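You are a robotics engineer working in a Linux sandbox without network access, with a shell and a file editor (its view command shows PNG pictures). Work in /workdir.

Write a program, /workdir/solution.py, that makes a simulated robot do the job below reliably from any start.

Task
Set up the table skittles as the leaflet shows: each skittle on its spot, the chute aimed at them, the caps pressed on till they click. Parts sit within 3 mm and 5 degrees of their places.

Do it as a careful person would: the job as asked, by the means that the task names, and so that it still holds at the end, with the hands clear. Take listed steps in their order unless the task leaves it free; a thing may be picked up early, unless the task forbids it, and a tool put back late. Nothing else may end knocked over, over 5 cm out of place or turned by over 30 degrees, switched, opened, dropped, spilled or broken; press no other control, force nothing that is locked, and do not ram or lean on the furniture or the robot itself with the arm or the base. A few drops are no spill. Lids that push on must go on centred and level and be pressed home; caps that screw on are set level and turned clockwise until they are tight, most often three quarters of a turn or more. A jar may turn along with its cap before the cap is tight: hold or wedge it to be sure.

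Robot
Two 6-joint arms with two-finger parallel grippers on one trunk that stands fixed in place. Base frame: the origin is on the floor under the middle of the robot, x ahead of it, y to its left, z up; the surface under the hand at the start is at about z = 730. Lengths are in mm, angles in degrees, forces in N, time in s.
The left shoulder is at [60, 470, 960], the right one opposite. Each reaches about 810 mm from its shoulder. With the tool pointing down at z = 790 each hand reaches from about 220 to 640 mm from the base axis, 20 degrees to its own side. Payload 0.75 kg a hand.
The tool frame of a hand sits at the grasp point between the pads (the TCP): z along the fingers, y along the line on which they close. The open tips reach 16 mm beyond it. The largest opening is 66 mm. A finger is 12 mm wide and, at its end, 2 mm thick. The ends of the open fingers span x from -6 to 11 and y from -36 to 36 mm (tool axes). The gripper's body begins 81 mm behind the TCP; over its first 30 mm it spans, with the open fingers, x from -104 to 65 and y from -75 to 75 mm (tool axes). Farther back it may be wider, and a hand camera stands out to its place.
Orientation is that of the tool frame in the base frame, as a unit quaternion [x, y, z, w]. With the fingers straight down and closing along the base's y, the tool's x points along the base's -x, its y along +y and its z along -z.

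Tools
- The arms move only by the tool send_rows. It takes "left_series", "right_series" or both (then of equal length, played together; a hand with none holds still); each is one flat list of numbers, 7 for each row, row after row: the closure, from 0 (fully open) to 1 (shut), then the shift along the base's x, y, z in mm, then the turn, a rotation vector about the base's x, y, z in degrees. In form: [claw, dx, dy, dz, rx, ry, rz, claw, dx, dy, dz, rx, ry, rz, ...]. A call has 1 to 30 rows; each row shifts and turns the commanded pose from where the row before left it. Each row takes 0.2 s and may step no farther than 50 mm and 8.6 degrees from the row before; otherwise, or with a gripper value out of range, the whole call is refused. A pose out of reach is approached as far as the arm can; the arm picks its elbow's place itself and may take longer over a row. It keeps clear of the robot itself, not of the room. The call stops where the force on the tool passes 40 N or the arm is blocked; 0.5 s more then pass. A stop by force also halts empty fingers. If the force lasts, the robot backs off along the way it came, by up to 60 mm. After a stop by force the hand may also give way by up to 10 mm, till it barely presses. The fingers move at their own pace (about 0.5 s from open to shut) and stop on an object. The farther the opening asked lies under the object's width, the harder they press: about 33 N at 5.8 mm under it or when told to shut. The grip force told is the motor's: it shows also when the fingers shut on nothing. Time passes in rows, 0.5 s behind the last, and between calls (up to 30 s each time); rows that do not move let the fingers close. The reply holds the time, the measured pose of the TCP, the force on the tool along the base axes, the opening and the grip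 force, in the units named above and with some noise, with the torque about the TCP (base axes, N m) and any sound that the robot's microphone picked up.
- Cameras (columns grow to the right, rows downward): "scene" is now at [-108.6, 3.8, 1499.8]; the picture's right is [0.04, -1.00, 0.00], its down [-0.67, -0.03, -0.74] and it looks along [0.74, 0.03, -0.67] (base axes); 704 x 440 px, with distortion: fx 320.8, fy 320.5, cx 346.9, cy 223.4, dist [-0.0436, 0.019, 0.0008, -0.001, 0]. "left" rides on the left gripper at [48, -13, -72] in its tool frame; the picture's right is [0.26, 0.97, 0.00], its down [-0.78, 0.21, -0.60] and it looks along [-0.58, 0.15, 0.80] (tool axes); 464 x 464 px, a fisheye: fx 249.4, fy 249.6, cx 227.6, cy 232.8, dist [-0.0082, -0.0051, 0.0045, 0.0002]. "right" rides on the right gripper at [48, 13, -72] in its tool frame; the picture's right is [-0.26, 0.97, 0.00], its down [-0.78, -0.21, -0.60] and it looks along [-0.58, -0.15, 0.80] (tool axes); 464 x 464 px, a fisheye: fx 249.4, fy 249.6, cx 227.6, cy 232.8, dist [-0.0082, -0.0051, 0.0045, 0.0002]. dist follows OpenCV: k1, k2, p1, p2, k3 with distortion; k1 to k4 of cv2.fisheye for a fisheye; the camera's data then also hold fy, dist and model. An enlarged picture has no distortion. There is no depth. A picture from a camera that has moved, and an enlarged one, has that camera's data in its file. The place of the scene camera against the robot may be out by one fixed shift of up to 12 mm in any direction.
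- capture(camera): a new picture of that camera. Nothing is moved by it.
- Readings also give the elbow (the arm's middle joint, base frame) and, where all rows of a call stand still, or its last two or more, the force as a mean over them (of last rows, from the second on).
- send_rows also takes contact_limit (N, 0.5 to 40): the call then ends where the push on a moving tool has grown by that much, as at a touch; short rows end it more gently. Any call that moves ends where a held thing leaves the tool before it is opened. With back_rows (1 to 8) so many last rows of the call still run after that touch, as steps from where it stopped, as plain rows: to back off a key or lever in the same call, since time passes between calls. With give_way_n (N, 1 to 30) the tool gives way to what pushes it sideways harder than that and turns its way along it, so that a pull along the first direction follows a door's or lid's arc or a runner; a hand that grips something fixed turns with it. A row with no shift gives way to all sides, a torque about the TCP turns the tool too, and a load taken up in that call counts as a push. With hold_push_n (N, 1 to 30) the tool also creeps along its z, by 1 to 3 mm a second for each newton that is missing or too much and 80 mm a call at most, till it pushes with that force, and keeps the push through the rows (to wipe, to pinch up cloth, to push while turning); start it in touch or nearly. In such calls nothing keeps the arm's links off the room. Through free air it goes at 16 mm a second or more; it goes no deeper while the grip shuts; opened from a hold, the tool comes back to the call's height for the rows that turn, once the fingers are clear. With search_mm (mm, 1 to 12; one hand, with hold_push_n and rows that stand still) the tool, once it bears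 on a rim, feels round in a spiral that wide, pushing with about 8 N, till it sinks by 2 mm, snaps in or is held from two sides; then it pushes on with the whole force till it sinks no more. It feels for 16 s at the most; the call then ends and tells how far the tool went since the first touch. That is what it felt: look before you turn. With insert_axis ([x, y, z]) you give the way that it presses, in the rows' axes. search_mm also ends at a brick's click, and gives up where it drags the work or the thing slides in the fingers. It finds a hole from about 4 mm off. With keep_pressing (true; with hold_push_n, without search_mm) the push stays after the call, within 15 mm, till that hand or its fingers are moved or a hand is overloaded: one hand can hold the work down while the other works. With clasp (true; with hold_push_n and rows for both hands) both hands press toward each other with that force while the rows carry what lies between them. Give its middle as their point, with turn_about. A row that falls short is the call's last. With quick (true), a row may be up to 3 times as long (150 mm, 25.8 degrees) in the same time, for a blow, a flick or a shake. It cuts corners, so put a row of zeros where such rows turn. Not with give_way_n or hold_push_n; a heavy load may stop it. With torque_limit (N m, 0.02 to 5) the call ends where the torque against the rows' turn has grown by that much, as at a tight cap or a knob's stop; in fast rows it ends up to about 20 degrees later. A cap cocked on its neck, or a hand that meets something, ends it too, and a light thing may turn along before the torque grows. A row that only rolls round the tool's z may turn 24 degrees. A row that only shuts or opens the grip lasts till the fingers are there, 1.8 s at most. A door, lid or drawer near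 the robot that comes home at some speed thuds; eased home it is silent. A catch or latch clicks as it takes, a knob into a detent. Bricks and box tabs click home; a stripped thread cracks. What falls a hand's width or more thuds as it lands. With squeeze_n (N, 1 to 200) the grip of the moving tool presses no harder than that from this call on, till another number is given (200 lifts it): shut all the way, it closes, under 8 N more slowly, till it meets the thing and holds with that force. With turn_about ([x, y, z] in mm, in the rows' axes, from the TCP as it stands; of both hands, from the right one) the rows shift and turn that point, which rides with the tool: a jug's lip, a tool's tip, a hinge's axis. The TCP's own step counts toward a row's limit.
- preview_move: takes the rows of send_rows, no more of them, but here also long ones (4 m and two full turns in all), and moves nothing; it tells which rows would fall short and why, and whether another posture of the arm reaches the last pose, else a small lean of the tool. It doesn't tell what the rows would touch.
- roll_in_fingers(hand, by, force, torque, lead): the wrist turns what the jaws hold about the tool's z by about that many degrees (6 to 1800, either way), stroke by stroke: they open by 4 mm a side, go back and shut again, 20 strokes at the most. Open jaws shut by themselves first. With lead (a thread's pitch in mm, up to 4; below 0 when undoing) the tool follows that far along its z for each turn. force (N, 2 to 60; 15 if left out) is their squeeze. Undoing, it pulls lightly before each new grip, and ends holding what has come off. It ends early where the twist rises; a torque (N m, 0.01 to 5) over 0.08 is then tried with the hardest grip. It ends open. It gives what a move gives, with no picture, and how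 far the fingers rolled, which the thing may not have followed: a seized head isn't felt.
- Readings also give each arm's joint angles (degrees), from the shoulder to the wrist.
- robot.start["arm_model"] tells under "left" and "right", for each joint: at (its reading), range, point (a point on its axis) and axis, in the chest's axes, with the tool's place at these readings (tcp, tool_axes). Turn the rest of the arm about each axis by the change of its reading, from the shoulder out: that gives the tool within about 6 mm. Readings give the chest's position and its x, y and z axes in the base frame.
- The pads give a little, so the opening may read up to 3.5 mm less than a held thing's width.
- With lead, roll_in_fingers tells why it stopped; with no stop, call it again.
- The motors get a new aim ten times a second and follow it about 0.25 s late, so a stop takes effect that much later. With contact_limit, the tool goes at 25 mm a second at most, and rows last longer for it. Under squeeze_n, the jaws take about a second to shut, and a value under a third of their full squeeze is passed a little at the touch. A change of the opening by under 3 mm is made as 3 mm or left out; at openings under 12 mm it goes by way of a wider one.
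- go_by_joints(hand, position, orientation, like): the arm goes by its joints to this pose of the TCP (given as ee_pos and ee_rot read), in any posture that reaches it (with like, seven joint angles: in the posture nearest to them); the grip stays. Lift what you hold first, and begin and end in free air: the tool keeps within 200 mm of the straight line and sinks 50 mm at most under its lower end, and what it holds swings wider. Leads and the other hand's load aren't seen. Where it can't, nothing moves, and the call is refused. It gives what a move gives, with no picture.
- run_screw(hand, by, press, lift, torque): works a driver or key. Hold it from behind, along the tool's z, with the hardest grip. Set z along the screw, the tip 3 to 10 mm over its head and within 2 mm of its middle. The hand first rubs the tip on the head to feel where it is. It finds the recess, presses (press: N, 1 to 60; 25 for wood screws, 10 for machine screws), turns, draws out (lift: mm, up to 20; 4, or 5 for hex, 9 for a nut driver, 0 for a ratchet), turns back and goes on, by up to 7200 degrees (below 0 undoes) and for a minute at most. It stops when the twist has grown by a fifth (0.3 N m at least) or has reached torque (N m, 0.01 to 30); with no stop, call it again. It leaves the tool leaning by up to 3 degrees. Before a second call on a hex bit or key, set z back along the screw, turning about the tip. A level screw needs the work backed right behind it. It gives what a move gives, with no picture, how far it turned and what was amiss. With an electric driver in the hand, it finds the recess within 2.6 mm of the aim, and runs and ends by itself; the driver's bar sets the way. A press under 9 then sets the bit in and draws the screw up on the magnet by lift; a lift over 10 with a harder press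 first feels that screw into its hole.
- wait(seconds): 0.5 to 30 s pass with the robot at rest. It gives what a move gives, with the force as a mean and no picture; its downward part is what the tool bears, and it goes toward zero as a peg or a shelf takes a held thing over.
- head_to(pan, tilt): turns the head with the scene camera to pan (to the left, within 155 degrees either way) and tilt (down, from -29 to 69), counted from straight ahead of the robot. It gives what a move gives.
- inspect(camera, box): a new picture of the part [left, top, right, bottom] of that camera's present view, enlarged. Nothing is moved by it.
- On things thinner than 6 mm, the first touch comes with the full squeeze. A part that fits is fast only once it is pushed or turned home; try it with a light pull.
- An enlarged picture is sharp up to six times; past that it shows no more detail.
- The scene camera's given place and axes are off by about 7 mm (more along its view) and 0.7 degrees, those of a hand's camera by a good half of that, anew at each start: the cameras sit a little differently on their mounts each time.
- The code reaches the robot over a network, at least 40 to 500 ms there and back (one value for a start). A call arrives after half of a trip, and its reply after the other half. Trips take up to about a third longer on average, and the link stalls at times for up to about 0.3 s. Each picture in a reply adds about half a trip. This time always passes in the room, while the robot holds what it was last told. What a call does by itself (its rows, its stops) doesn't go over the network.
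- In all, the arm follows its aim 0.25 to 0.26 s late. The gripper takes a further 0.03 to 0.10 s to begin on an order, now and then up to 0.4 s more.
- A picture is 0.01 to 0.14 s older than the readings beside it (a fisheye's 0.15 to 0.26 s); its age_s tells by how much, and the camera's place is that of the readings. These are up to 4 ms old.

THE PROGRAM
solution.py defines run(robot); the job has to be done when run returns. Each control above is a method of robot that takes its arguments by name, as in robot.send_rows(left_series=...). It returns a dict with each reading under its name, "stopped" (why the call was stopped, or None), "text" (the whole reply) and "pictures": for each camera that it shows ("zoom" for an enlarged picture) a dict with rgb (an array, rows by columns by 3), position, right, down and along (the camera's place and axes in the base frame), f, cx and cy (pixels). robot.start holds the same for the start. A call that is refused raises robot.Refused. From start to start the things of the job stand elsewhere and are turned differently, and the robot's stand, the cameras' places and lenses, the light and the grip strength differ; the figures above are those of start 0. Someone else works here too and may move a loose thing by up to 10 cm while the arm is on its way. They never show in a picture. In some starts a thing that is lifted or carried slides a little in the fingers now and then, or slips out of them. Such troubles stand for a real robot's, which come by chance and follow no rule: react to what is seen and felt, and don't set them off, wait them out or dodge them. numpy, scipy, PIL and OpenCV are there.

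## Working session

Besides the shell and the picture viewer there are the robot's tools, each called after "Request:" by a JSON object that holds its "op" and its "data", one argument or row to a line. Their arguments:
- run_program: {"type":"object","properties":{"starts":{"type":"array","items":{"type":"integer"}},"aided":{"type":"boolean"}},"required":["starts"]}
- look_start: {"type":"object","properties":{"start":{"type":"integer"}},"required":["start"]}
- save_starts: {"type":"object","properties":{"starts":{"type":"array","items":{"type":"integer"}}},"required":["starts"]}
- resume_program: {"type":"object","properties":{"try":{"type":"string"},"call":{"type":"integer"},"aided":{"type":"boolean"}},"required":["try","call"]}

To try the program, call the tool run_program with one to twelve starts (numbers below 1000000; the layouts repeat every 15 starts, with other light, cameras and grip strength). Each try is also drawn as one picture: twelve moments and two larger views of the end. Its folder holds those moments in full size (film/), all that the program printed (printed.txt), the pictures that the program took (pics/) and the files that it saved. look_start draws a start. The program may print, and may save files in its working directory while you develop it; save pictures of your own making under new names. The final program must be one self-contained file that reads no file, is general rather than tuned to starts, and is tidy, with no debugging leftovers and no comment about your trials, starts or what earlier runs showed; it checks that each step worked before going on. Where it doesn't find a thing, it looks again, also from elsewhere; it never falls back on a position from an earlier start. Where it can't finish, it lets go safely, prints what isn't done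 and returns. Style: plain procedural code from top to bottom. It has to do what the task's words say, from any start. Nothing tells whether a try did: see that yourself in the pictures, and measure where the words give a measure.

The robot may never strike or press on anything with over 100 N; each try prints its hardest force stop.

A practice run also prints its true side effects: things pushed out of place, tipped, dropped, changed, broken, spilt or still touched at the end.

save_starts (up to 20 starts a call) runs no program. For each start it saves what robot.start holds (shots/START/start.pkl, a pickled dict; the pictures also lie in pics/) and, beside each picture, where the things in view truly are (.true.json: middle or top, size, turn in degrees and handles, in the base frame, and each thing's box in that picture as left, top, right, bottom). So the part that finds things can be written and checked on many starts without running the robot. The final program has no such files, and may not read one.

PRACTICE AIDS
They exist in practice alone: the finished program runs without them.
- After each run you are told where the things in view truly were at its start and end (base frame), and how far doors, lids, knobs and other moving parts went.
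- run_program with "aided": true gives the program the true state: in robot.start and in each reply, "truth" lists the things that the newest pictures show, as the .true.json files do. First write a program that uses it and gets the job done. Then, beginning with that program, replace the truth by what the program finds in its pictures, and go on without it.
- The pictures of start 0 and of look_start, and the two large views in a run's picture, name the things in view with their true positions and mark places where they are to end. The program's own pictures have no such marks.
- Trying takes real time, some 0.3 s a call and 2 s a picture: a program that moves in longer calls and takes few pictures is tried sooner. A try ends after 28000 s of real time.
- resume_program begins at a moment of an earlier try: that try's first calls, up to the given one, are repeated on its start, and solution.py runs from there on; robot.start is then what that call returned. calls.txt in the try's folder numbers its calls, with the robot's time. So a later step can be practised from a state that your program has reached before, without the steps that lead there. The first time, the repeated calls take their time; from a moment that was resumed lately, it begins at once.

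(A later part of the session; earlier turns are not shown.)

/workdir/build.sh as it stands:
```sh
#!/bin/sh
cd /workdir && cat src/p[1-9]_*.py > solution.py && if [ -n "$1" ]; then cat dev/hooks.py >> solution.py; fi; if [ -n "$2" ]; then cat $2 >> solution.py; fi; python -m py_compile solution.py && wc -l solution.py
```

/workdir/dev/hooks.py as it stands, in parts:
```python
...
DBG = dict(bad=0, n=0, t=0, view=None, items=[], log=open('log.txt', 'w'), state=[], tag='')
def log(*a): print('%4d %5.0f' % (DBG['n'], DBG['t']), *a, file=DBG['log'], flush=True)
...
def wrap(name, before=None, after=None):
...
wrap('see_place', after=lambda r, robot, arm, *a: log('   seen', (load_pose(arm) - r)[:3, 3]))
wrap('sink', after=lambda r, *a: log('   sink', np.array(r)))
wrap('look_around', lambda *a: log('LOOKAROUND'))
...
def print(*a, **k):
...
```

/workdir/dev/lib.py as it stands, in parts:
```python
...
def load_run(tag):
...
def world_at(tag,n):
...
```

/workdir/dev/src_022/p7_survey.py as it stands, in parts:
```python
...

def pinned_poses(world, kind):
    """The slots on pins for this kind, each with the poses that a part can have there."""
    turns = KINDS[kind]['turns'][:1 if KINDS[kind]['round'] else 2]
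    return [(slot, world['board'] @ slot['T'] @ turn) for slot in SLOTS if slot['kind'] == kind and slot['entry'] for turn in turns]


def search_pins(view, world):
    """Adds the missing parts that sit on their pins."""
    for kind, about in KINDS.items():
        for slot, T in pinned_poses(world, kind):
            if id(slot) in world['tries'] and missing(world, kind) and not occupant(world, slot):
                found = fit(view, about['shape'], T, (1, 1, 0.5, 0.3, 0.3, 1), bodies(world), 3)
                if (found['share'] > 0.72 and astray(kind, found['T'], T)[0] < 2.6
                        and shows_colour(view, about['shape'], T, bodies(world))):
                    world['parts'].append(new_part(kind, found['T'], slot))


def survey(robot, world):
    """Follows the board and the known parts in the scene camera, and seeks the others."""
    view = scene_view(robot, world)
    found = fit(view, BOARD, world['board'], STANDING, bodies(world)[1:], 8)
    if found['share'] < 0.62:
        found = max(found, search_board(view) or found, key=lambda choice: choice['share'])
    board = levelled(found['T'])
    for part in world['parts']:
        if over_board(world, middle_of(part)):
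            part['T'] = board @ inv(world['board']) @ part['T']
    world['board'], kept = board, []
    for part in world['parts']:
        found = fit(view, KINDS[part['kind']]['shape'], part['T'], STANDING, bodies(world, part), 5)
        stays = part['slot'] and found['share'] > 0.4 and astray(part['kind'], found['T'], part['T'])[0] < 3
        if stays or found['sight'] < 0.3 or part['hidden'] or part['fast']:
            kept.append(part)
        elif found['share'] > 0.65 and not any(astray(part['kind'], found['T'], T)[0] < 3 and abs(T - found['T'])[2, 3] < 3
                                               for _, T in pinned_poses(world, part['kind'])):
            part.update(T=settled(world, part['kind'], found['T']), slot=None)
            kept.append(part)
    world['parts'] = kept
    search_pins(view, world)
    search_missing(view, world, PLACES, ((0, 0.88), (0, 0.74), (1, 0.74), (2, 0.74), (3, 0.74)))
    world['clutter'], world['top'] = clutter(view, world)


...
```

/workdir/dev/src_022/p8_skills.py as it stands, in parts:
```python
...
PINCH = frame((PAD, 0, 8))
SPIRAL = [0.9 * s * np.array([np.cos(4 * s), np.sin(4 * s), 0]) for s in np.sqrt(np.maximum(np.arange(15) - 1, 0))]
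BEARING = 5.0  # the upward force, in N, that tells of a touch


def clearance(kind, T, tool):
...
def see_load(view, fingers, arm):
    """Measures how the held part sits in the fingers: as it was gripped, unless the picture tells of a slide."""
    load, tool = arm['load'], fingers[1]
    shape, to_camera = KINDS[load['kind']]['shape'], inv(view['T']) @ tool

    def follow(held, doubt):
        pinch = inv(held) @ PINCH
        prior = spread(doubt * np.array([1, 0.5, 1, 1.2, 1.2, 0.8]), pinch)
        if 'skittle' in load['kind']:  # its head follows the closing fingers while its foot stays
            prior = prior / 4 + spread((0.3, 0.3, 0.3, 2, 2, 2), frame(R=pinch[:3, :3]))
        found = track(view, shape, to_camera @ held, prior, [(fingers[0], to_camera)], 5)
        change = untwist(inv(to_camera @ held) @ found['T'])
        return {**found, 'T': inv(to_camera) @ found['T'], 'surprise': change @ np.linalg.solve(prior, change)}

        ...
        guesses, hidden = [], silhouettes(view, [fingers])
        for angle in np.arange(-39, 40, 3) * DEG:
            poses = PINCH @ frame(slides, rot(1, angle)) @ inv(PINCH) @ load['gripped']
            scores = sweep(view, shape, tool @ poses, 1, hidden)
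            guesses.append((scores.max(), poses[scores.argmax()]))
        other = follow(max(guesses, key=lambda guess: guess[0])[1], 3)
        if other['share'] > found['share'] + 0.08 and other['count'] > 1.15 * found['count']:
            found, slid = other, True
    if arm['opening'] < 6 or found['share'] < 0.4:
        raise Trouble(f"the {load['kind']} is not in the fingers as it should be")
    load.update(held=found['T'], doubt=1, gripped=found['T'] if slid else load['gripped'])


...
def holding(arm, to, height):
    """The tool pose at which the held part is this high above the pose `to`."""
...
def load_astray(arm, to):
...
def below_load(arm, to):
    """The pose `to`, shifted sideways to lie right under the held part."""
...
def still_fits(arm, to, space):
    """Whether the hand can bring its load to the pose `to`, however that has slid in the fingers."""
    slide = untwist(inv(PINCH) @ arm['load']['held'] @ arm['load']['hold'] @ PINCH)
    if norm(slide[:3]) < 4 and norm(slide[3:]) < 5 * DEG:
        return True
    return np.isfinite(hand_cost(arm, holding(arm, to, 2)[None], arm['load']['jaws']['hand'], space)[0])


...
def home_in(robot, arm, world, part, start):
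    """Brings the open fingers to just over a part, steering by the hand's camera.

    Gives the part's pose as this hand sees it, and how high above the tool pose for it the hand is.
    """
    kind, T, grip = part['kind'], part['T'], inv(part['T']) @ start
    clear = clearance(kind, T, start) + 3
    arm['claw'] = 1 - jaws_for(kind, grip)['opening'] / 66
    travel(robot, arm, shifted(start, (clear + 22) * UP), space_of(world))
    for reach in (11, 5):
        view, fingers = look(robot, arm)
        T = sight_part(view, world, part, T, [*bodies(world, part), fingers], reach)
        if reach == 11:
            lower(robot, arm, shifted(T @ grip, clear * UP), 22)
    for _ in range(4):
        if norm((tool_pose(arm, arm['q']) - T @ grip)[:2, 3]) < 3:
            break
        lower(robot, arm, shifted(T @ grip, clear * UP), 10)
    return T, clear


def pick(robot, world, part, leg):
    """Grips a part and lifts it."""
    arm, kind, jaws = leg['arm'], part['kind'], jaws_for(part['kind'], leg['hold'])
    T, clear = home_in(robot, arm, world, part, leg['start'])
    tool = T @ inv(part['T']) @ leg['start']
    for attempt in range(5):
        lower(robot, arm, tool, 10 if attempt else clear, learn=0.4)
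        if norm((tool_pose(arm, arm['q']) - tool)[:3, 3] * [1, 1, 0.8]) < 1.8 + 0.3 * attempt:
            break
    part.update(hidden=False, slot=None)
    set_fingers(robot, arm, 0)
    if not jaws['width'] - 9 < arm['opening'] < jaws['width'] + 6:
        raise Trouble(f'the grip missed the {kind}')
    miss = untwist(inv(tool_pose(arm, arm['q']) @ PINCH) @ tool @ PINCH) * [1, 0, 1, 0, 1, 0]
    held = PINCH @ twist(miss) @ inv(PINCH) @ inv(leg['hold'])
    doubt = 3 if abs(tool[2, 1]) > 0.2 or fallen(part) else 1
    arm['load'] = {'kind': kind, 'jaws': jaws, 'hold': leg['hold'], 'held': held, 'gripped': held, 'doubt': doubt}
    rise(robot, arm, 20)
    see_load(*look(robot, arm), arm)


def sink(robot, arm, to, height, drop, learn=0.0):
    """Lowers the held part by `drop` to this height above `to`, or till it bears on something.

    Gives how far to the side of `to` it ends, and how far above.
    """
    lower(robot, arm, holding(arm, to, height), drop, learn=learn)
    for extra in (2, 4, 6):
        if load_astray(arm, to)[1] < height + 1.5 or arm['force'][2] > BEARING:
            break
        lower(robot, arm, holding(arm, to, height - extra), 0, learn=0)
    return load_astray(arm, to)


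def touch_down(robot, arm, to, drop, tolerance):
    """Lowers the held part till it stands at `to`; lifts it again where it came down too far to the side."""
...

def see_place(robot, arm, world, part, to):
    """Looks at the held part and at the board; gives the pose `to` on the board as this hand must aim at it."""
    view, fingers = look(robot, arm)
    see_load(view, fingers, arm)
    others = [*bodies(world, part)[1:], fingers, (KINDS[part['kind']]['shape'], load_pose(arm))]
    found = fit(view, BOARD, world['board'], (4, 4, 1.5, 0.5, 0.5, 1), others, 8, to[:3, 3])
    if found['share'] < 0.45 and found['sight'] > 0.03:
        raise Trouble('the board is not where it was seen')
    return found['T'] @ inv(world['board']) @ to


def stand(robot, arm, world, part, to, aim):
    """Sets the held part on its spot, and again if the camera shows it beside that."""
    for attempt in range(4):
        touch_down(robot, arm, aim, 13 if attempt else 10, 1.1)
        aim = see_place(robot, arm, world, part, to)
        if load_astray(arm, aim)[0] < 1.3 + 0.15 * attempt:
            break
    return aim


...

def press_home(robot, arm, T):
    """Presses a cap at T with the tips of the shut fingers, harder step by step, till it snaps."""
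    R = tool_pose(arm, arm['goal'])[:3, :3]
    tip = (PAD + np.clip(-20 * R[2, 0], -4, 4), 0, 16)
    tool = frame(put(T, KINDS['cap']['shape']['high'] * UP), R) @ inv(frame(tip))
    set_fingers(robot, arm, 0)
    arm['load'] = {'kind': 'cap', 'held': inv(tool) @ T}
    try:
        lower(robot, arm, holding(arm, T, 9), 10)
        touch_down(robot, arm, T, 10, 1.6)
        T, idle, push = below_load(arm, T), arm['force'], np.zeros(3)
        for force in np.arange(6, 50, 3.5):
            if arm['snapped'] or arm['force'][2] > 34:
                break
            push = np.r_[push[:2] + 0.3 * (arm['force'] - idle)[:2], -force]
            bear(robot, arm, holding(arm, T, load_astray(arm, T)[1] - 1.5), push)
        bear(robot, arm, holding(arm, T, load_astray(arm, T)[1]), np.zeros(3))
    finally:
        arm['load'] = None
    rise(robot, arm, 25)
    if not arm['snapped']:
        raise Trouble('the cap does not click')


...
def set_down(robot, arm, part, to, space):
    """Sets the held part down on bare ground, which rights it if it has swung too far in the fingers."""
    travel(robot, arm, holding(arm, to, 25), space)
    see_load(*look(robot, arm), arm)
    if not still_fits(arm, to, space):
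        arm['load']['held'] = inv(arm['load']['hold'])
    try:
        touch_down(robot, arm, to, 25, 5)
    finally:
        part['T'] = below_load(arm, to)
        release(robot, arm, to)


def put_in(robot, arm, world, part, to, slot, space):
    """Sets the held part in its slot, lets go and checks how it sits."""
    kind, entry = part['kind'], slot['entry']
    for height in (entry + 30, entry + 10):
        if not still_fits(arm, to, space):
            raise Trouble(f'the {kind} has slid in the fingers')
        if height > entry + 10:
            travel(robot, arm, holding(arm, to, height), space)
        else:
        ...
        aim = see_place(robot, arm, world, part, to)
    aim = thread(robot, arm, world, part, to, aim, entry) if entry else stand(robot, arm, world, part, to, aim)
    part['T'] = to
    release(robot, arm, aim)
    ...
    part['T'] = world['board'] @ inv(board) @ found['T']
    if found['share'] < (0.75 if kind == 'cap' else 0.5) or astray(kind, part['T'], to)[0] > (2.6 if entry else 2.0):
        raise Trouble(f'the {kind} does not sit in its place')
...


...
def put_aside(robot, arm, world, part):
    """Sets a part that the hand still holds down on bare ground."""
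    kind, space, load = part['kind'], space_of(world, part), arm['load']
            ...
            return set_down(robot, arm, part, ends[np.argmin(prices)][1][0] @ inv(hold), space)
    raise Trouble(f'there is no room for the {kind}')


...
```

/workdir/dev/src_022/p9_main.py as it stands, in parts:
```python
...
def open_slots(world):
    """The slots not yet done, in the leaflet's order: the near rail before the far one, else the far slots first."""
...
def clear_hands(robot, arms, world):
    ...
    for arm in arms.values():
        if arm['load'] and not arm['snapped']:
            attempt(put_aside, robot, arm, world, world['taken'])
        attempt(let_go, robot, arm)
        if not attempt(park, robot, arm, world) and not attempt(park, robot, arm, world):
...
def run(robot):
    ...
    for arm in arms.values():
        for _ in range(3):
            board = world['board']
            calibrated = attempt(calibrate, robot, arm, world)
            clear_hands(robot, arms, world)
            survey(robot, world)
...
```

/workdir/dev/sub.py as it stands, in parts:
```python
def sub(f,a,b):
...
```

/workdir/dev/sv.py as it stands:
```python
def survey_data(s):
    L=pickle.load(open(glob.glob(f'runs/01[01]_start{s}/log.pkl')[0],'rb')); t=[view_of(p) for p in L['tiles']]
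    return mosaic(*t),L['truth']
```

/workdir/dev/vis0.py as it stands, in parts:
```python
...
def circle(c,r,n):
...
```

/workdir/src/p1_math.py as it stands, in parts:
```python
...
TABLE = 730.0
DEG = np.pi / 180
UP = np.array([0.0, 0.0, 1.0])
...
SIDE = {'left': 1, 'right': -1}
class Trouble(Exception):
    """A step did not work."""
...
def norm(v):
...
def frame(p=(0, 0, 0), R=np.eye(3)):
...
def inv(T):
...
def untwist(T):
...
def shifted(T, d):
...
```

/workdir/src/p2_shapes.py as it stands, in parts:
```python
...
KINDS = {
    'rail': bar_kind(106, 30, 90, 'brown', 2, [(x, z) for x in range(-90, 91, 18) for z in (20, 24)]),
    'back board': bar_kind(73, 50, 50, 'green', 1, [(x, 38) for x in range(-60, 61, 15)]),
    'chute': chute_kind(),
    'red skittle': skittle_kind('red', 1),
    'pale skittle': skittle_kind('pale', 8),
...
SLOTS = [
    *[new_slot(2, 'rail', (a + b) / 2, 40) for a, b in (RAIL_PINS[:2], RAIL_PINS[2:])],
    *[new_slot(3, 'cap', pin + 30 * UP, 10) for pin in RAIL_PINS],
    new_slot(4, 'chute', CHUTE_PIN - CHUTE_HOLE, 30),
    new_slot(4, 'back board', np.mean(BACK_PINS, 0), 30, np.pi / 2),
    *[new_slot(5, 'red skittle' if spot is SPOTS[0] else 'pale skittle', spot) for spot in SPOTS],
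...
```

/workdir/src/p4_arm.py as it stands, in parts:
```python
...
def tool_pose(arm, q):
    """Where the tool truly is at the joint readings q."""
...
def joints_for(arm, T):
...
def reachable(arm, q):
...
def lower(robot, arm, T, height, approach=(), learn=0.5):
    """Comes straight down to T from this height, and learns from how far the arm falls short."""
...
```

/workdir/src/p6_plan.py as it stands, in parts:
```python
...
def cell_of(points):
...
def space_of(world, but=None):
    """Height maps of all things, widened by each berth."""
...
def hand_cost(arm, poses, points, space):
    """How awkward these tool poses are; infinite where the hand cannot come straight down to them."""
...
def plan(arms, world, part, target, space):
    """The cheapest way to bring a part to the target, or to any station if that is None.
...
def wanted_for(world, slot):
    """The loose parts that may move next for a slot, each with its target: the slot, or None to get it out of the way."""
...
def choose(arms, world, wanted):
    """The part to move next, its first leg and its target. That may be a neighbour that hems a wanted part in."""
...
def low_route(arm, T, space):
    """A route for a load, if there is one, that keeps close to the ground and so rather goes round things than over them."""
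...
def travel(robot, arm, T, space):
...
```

```bash
cd /workdir; python - <<'EOF'
exec(open('dev/sub.py').read())
s=open('src/p8_skills.py').read()
def cut(a,b,new):
    global s
    i=s.index(a); j=s.index(b,i); s=s[:i]+new+s[j:]
def rep(a,b):
    global s
    assert s.count(a)==1,a; s=s.replace(a,b)
rep("SPIRAL = [0.9 * s * np.array([np.cos(4 * s), np.sin(4 * s), 0]) for s in np.sqrt(np.maximum(np.arange(15) - 1, 0))]",
    "SPIRAL = [1.2 * np.sqrt(i) * np.array([np.cos(2.4 * i), np.sin(2.4 * i), 0]) for i in (0, *range(10))]")
rep("BEARING = 5.0  # the upward force, in N, that tells of a touch\n",
    "BEARING = 5.0  # the upward force, in N, that tells of a touch\nSTROKE = 20.0  # the joints come to rest alike only after a way down this long\n")
rep('''    if arm['opening'] < 6 or found['share'] < 0.4:
        raise Trouble(f"the {load['kind']} is not in the fingers as it should be")
    load.update(held=found['T'], doubt=1, gripped=found['T'] if slid else load['gripped'])
''','''    load['seen'] = found['share'] > 0.4
    if load['seen']:
        load.update(held=found['T'], doubt=1, gripped=found['T'] if slid else load['gripped'])
''')
rep('''    load, tool = arm['load'], fingers[1]
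    shape,''','''    load, tool = arm['load'], fingers[1]
    if arm['opening'] < 6:
        raise Trouble(f"the {load['kind']} has slipped out of the fingers")
    shape,''')
rep('''    slide = untwist(inv(PINCH) @ arm['load']['held'] @ arm['load']['hold'] @ PINCH)
    if norm(slide[:3]) < 4 and norm(slide[3:]) < 5 * DEG:
        return True
    return np.isfinite(hand_cost(arm, holding(arm, to, 2)[None], arm['load']['jaws']['hand'], space)[0])
''','''    load = arm['load']
    slide = untwist(inv(PINCH) @ load['held'] @ load['hold'] @ PINCH)
    if norm(slide[:3]) < 4 and norm(slide[3:]) < 5 * DEG and reachable(arm, joints_for(arm, holding(arm, to, -3))):
        return load['seen']
    return load['seen'] and np.isfinite(hand_cost(arm, holding(arm, to, 2)[None], load['jaws']['hand'], space)[0])
''')
rep("            lower(robot, arm, shifted(T @ grip, clear * UP), 22)\n","            lower(robot, arm, shifted(T @ grip, clear * UP), STROKE)\n")
rep("        lower(robot, arm, shifted(T @ grip, clear * UP), 10)\n","        lower(robot, arm, shifted(T @ grip, clear * UP), STROKE)\n")
rep('''        lower(robot, arm, tool, 10 if attempt else clear, learn=0.4)
        if norm((tool_pose(arm, arm['q']) - tool)[:3, 3] * [1, 1, 0.8]) < 1.8 + 0.3 * attempt:
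            break
''','''        lower(robot, arm, tool, STROKE if attempt else clear, learn=0.4)
        miss = (tool_pose(arm, arm['q']) - tool)[:3, 3]
        if miss[2] > 4 and arm['force'][2] > 2 * BEARING:
            raise Trouble(f'the fingers do not get round the {kind}')
        if norm(miss * [1, 1, 0.8]) < 1.8 + 0.3 * attempt:
            break
''')
rep('''    arm['load'] = {'kind': kind, 'jaws': jaws, 'hold': leg['hold'], 'held': held, 'gripped': held, 'doubt': doubt}
''','''    arm['load'] = {'kind': kind, 'jaws': jaws, 'hold': leg['hold'], 'held': held, 'gripped': held, 'doubt': doubt,
                   'origin': tool @ inv(leg['hold'])}
''')
cut("def sink(","def see_place(",'''def poise(robot, arm, to, height):
    """Brings the held part to rest this high above `to`, coming down anew till it is right over that."""
    for attempt in range(7):
        lower(robot, arm, holding(arm, to, height), STROKE)
        side, above = load_astray(arm, to)
        if max(side, abs(above - height) / 2) < 0.75 + 0.15 * attempt:
            break


def sink(robot, arm, to, height):
    """Lets the held part on down to this height above `to`, or till it bears on something."""
    for extra in (0, 2, 4, 6):
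        T = holding(arm, to, height - extra)
        lower(robot, arm, T, max((tool_pose(arm, arm['goal']) - T)[2, 3], 0), learn=0)
        if load_astray(arm, to)[1] < height + 1.5 or arm['force'][2] > BEARING:
            break


''')
cut("def stand(","def press_home(",'''def line_up(robot, arm, world, part, to, aim, height, offset=np.zeros(3)):
    """Poises the held part over its slot till the camera shows it there."""
    for attempt in range(4):
        poise(robot, arm, shifted(aim, offset), height)
        aim = see_place(robot, arm, world, part, to)
        if load_astray(arm, shifted(aim, offset))[0] < 1.0 + 0.25 * attempt:
            break
    return aim


def stand(robot, arm, world, part, to, aim):
    """Sets the held part on its spot."""
    for attempt in range(4):
        aim = line_up(robot, arm, world, part, to, aim, 3)
        sink(robot, arm, aim, 0)
        if load_astray(arm, aim)[0] < 1.3 + 0.2 * attempt:
            break
    return aim


def thread(robot, arm, world, part, to, aim, entry):
    """Lowers the held part on its pins. Where it stands on their tips, it tries beside that, in a spiral."""
    for offset in SPIRAL:
        aim = line_up(robot, arm, world, part, to, aim, entry + 3.5, offset)
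        sink(robot, arm, shifted(aim, offset), entry - 8)
        aim = see_place(robot, arm, world, part, to)
        above, stalls = load_astray(arm, aim)[1], 0
        while above < entry - 4.5:
            if part['kind'] == 'cap' or above < 2.2 + stalls or stalls > 2:
                return aim
            sink(robot, arm, aim if stalls % 2 else below_load(arm, aim), max(above - 16, -0.5))
            aim = see_place(robot, arm, world, part, to)
            stalls += load_astray(arm, aim)[1] > above - 2.5
            above = load_astray(arm, aim)[1]
    raise Trouble(f"the {part['kind']} does not find its pins")


''')
rep('''        lower(robot, arm, holding(arm, T, 9), 10)
        touch_down(robot, arm, T, 10, 1.6)
''','''        poise(robot, arm, T, 7)
        sink(robot, arm, T, 0)
''')
rep('''    try:
        touch_down(robot, arm, to, 25, 5)
    finally:''','''    try:
        lower(robot, arm, holding(arm, to, 7), STROKE)
        sink(robot, arm, to, 0)
    finally:''')
cut("    for height in (entry + 30, entry + 10):","    aim = thread(",'''    fits = still_fits(arm, to, space)
    if fits:
        travel(robot, arm, holding(arm, to, entry + 30), space)
        aim = see_place(robot, arm, world, part, to)
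    if not fits or not still_fits(arm, aim, space):
        raise Trouble(f'the {kind} has slid in the fingers')
    lower(robot, arm, holding(arm, aim, entry + 10), STROKE)
''')
rep("> (2.6 if entry else 2.0)","> (2.6 if entry else 2.2)")
rep('''    """Sets a part that the hand still holds down on bare ground."""''','''    """Sets a part that the hand still holds down on bare ground, or else back where it was taken."""''')
rep("    raise Trouble(f'there is no room for the {kind}')\n","    set_down(robot, arm, part, load['origin'], space)\n")
open('src/p8_skills.py','w').write(s)
sub('p9','''        if arm['load'] and not arm['snapped']:
            attempt(put_aside, robot, arm, world, world['taken'])
''','''        for _ in range(3):
            if arm['load'] and arm['opening'] > 6 and not arm['snapped']:
                attempt(put_aside, robot, arm, world, world['taken'])
''')
sub('p7','''def pinned_poses(world, kind):
    """The slots on pins for this kind, each with the poses that a part can have there."""
    turns = KINDS[kind]['turns'][:1 if KINDS[kind]['round'] else 2]
    return [(slot, world['board'] @ slot['T'] @ turn) for slot in SLOTS if slot['kind'] == kind and slot['entry'] for turn in turns]


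def search_pins(view, world):
    """Adds the missing parts that sit on their pins."""
    for kind, about in KINDS.items():
        for slot, T in pinned_poses(world, kind):''','''def seats(world, kind):
    """The slots whose pins or rings centre a part of this kind, each with the poses that it can have there."""
    turns = KINDS[kind]['turns'][:1 if KINDS[kind]['round'] else 2]
    slots = [slot for slot in SLOTS if slot['kind'] == kind and 'skittle' not in kind]
    return [(slot, world['board'] @ slot['T'] @ turn) for slot in slots for turn in turns]


def search_seats(view, world):
    """Adds the missing parts that sit in their slots."""
    for kind, about in KINDS.items():
        for slot, T in seats(world, kind):''')
sub('p7',"for _, T in pinned_poses(world, part['kind'])):","for _, T in seats(world, part['kind'])):")
sub('p7',"    search_pins(view, world)","    search_seats(view, world)")
h=open('dev/hooks.py').read()
h=h.replace("wrap('sink', after=lambda r, *a: log('   sink', np.array(r)))","wrap('sink', after=lambda r, robot, arm, to, h: log('   sink', np.array(load_astray(arm, to))))\nwrap('see_fingers', lambda *a: DBG.update(mute=True), lambda *a: DBG.update(mute=False))\nwrap('low_route', after=lambda r, arm, *a: log('   route', r and (len(r[0]), round(r[1]), np.percentile((tool_pose(arm, np.array(r[0])) @ arm['load']['held'])[:, 2, 3] - TABLE, [0, 25, 50, 75, 100]))))")
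open('dev/hooks.py','w').write(h)
EOF
grep -n "touch_down\|pinned_poses\|search_pins" src/*.py dev/hooks.py; ./build.sh; cat dev/lib.py | head -60; cat dev/load.py
```

```text
1831 solution.py
exec(open('dev/load.py').read())
def run_dir(tag): return sorted(glob.glob('runs/'+tag+'*'))[0] if not tag.startswith('runs') else tag
def load_run(tag):
    d=run_dir(tag); st,cal=pickle.load(open(d+'/state.pkl','rb'))
    pics=[p[:-4] for p in sorted(glob.glob(d+'/pics/*.png'),key=lambda p:int(p.split('/')[-1].split('_')[0])) if p.endswith(('left.png','right.png')) and not p.split('/')[-1].startswith('000')]
    looks=[s for s in st if not isinstance(s[1],str)]
    pics=pics[len(pics)-len(looks):] if len(pics)>len(looks) else pics
    return d,{s[0]:(p,s[1],s[2]) for p,s in zip(pics,looks)},{s[0]:pickle.loads(s[2]) for s in st if isinstance(s[1],str)},cal
def shape_of(n): return BOARD if n=='board' else KINDS[n]['shape']
def scene_views(d):
    z=sorted(glob.glob(d+'/pics/*_zoom.png'),key=lambda p:int(p.split('/')[-1].split('_')[0]))
    return [(a[:-4],b[:-4]) for a,b in zip(z[::2],z[1::2])]
def world_at(tag,n):
    d,looks,worlds,cal=load_run(tag); keys=sorted(worlds); pairs=scene_views(d)[-len(worlds):]
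    w=worlds[n]; a,b=pairs[keys.index(n)]
    v=mosaic(loadpic(a),loadpic(b)); v['T']=w['level']@v['T']
    for p in w['parts']:
        if p['slot']: p['slot']=min((s for s in SLOTS if s['kind']==p['kind']),key=lambda s:norm((s['T']-p['slot']['T'])[:3,3]))
    w['clutter'],w['top']=clutter(v,w)
    return v,w,{h:cal[h][2] for h in cal} if cal else None
def show_world(v,w,path='v/see.jpg',scale=1):
    im=overlay(v,[(s,inv(v['T'])@T) for s,T in bodies(w)],scale)
    H=space_of(w)[0]; H=np.clip((H-TABLE)*2.5,0,255).astype('u1')[::-1,::-1]; H=cv2.applyColorMap(H,cv2.COLORMAP_JET)
    H=cv2.resize(H,None,fx=im.shape[1]/H.shape[1],fy=im.shape[1]/H.shape[1],interpolation=cv2.INTER_NEAREST)
    cv2.imwrite(path,np.vstack([im,H]),[1,85])
import pickle,glob,time,sys,json
for f in sorted(glob.glob('src/p*.py'))+['dev/dbg.py']: exec(compile(open(f).read(),f,'exec'))
np.set_printoptions(suppress=True,linewidth=200,precision=2)
```

```bash
cd /workdir; export OMP_NUM_THREADS=1 OPENBLAS_NUM_THREADS=1; cat > dev/t55.py <<'EOF'
# offline: low routes for the next move at each survey of a run
exec(open('dev/lib.py').read())
tag=sys.argv[1]; d,looks,worlds,cal=load_run(tag); keys=sorted(worlds)[2::int(sys.argv[2])]
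exec(open('src/p9_main.py').read())
ims=[]
for n in keys:
    v,w,arms=world_at(tag,n)
    slots=open_slots(w)
    if not slots: break
    w['variety']=0
    wanted=wanted_for(w,slots[0])
    if not wanted: continue
    part,leg,target=choose(arms,w,wanted)
    if not leg: print(n,'no leg'); continue
    arm=leg['arm']; space=space_of(w,part); held=inv(leg['hold'])
    arm.update(goal=joints_for(arm,shifted(leg['start'],20*UP)),claw=1,load={'kind':part['kind'],'held':held})
    T=holding(arm,leg['to'],(slots[0]['entry']+30) if leg['arrives'] else 25)
    t0=time.time(); r=low_route(arm,T,space); dt=time.time()-t0
    if r is None: print(n,part['kind'],'NONE'); arm['load']=None; continue
    P=(tool_pose(arm,np.array(r[0]))@held)[:,:3,3]
    print(n,part['kind'],'%.2fs'%dt,len(r[0]),'end %.0f'%r[1],(P[::3,2]-TABLE).round().astype(int).tolist())
    H=np.clip((space[0]-TABLE)*2.5,0,255).astype('u1'); H=cv2.applyColorMap(H,cv2.COLORMAP_JET)
    i,j=cell_of(P)
    for a,b in zip(i,j): cv2.circle(H,(int(b),int(a)),2,(255,255,255),-1)
    ims.append(H[::-1,::-1][60:,40:-40]); arm['load']=None
while len(ims)%3: ims.append(ims[0]*0)
cv2.imwrite('v/see.jpg',cv2.resize(np.vstack([np.hstack(ims[i:i+3]) for i in range(0,len(ims),3)]),None,fx=.75,fy=.75))
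EOF
python dev/t55.py 021_start13 3
```

```text
77 rail 0.02s 29 end 15 [24, 40, 62, 83, 83, 82, 78, 77, 77, 80]
199 cap 0.02s 39 end 15 [22, 38, 42, 57, 63, 58, 48, 43, 43, 43, 43, 70, 80]
320 chute 0.03s 56 end 15 [25, 41, 42, 46, 53, 70, 125, 136, 135, 134, 130, 116, 96, 97, 95, 87, 78, 80, 80]
416 pale skittle 0.04s 70 end 22 [22, 22, 40, 41, 41, 46, 46, 46, 46, 57, 61, 60, 56, 51, 42, 42, 42, 42, 41, 41, 41, 70, 70, 70]
528 pale skittle 0.02s 33 end 15 [22, 22, 22, 22, 22, 22, 22, 22, 22, 22, 22]
638 pale skittle 0.03s 45 end 38 [22, 22, 22, 22, 22, 22, 22, 22, 22, 70, 70, 70, 70, 70, 70]
698 pale skittle 0.02s 45 end 38 [22, 22, 22, 22, 22, 22, 22, 22, 22, 70, 70, 70, 70, 70, 70]
817 pale skittle 0.02s 28 end 15 [22, 22, 22, 22, 22, 22, 22, 22, 22, 40]
962 ball 0.03s 51 end 27 [24, 24, 24, 24, 25, 25, 25, 25, 25, 25, 42, 46, 46, 70, 76, 77, 77]
```

View /workdir/v/see.jpg

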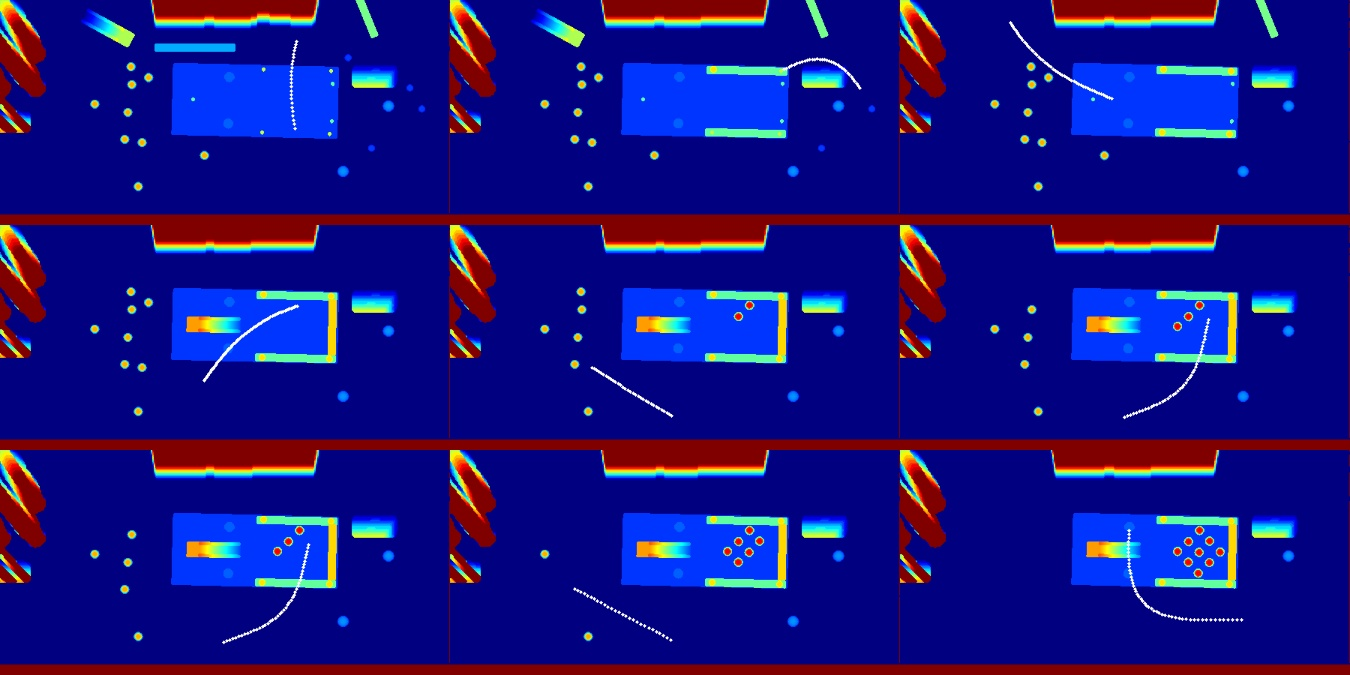

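```bash
cd /workdir; export OMP_NUM_THREADS=1 OPENBLAS_NUM_THREADS=1; cat > dev/t17.py <<'EOF'
exec(open('dev/load.py').read()); exec(open('dev/sv.py').read())
def fake_arm(h,shift,rng,sd): return dict(hand=h,base=frame(shift),offsets=rng.normal(0,sd,6)*DEG,tool=np.eye(4),mount=frame([48,-13*SIDE[h],-72]),claw=0,load=None)
for s in sys.argv[2:]:
    v,world=pickle.load(open(f'dev/w{s}.pkl','rb')); t0=time.time(); B=world['board']; rng=np.random.default_rng(int(s))
    world.update(variety=0)
    shift=(B[:3,3]-survey_data(s)[1][0]['centre'])*[1,1,0]
    arms={h:fake_arm(h,shift,rng,float(sys.argv[1])) for h in SIDE}
    out=[]
    for sl in open_slots(world):
      for rep in range(4):
        part,leg,target=choose(arms,world,wanted_for(world,sl))
        if not leg: out.append(sl['kind'][:4]+':FAIL'); break
        space=space_of(world,part); n=0; c0=plan(arms,world,part,target,space)[0]
        while True:
            n+=1; part['T']=leg['to']
            if leg['arrives'] or n>3 or target is None: break
            c,leg=plan(arms,world,part,target,space)
        if c0-3*(n-1)>2.5 or target is None: out.append('%s%s:%.1f/%d'%('AWAY ' if target is None else '',part['kind'][:4],c0-3*(n-1),n))
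        if target is not None: part['slot']=sl; break
    print(s,'%.0fs'%(time.time()-t0),[(a['offsets'][1:3]/DEG).round().tolist() for a in arms.values()],' '.join(out),flush=True)
EOF
(python dev/t14.py $(seq 0 14) > v/t14.txt 2>&1; python dev/t17.py 2.5 $(seq 0 14) > v/t17.txt 2>&1) &
./build.sh dev
```

```text
1920 solution.py
```

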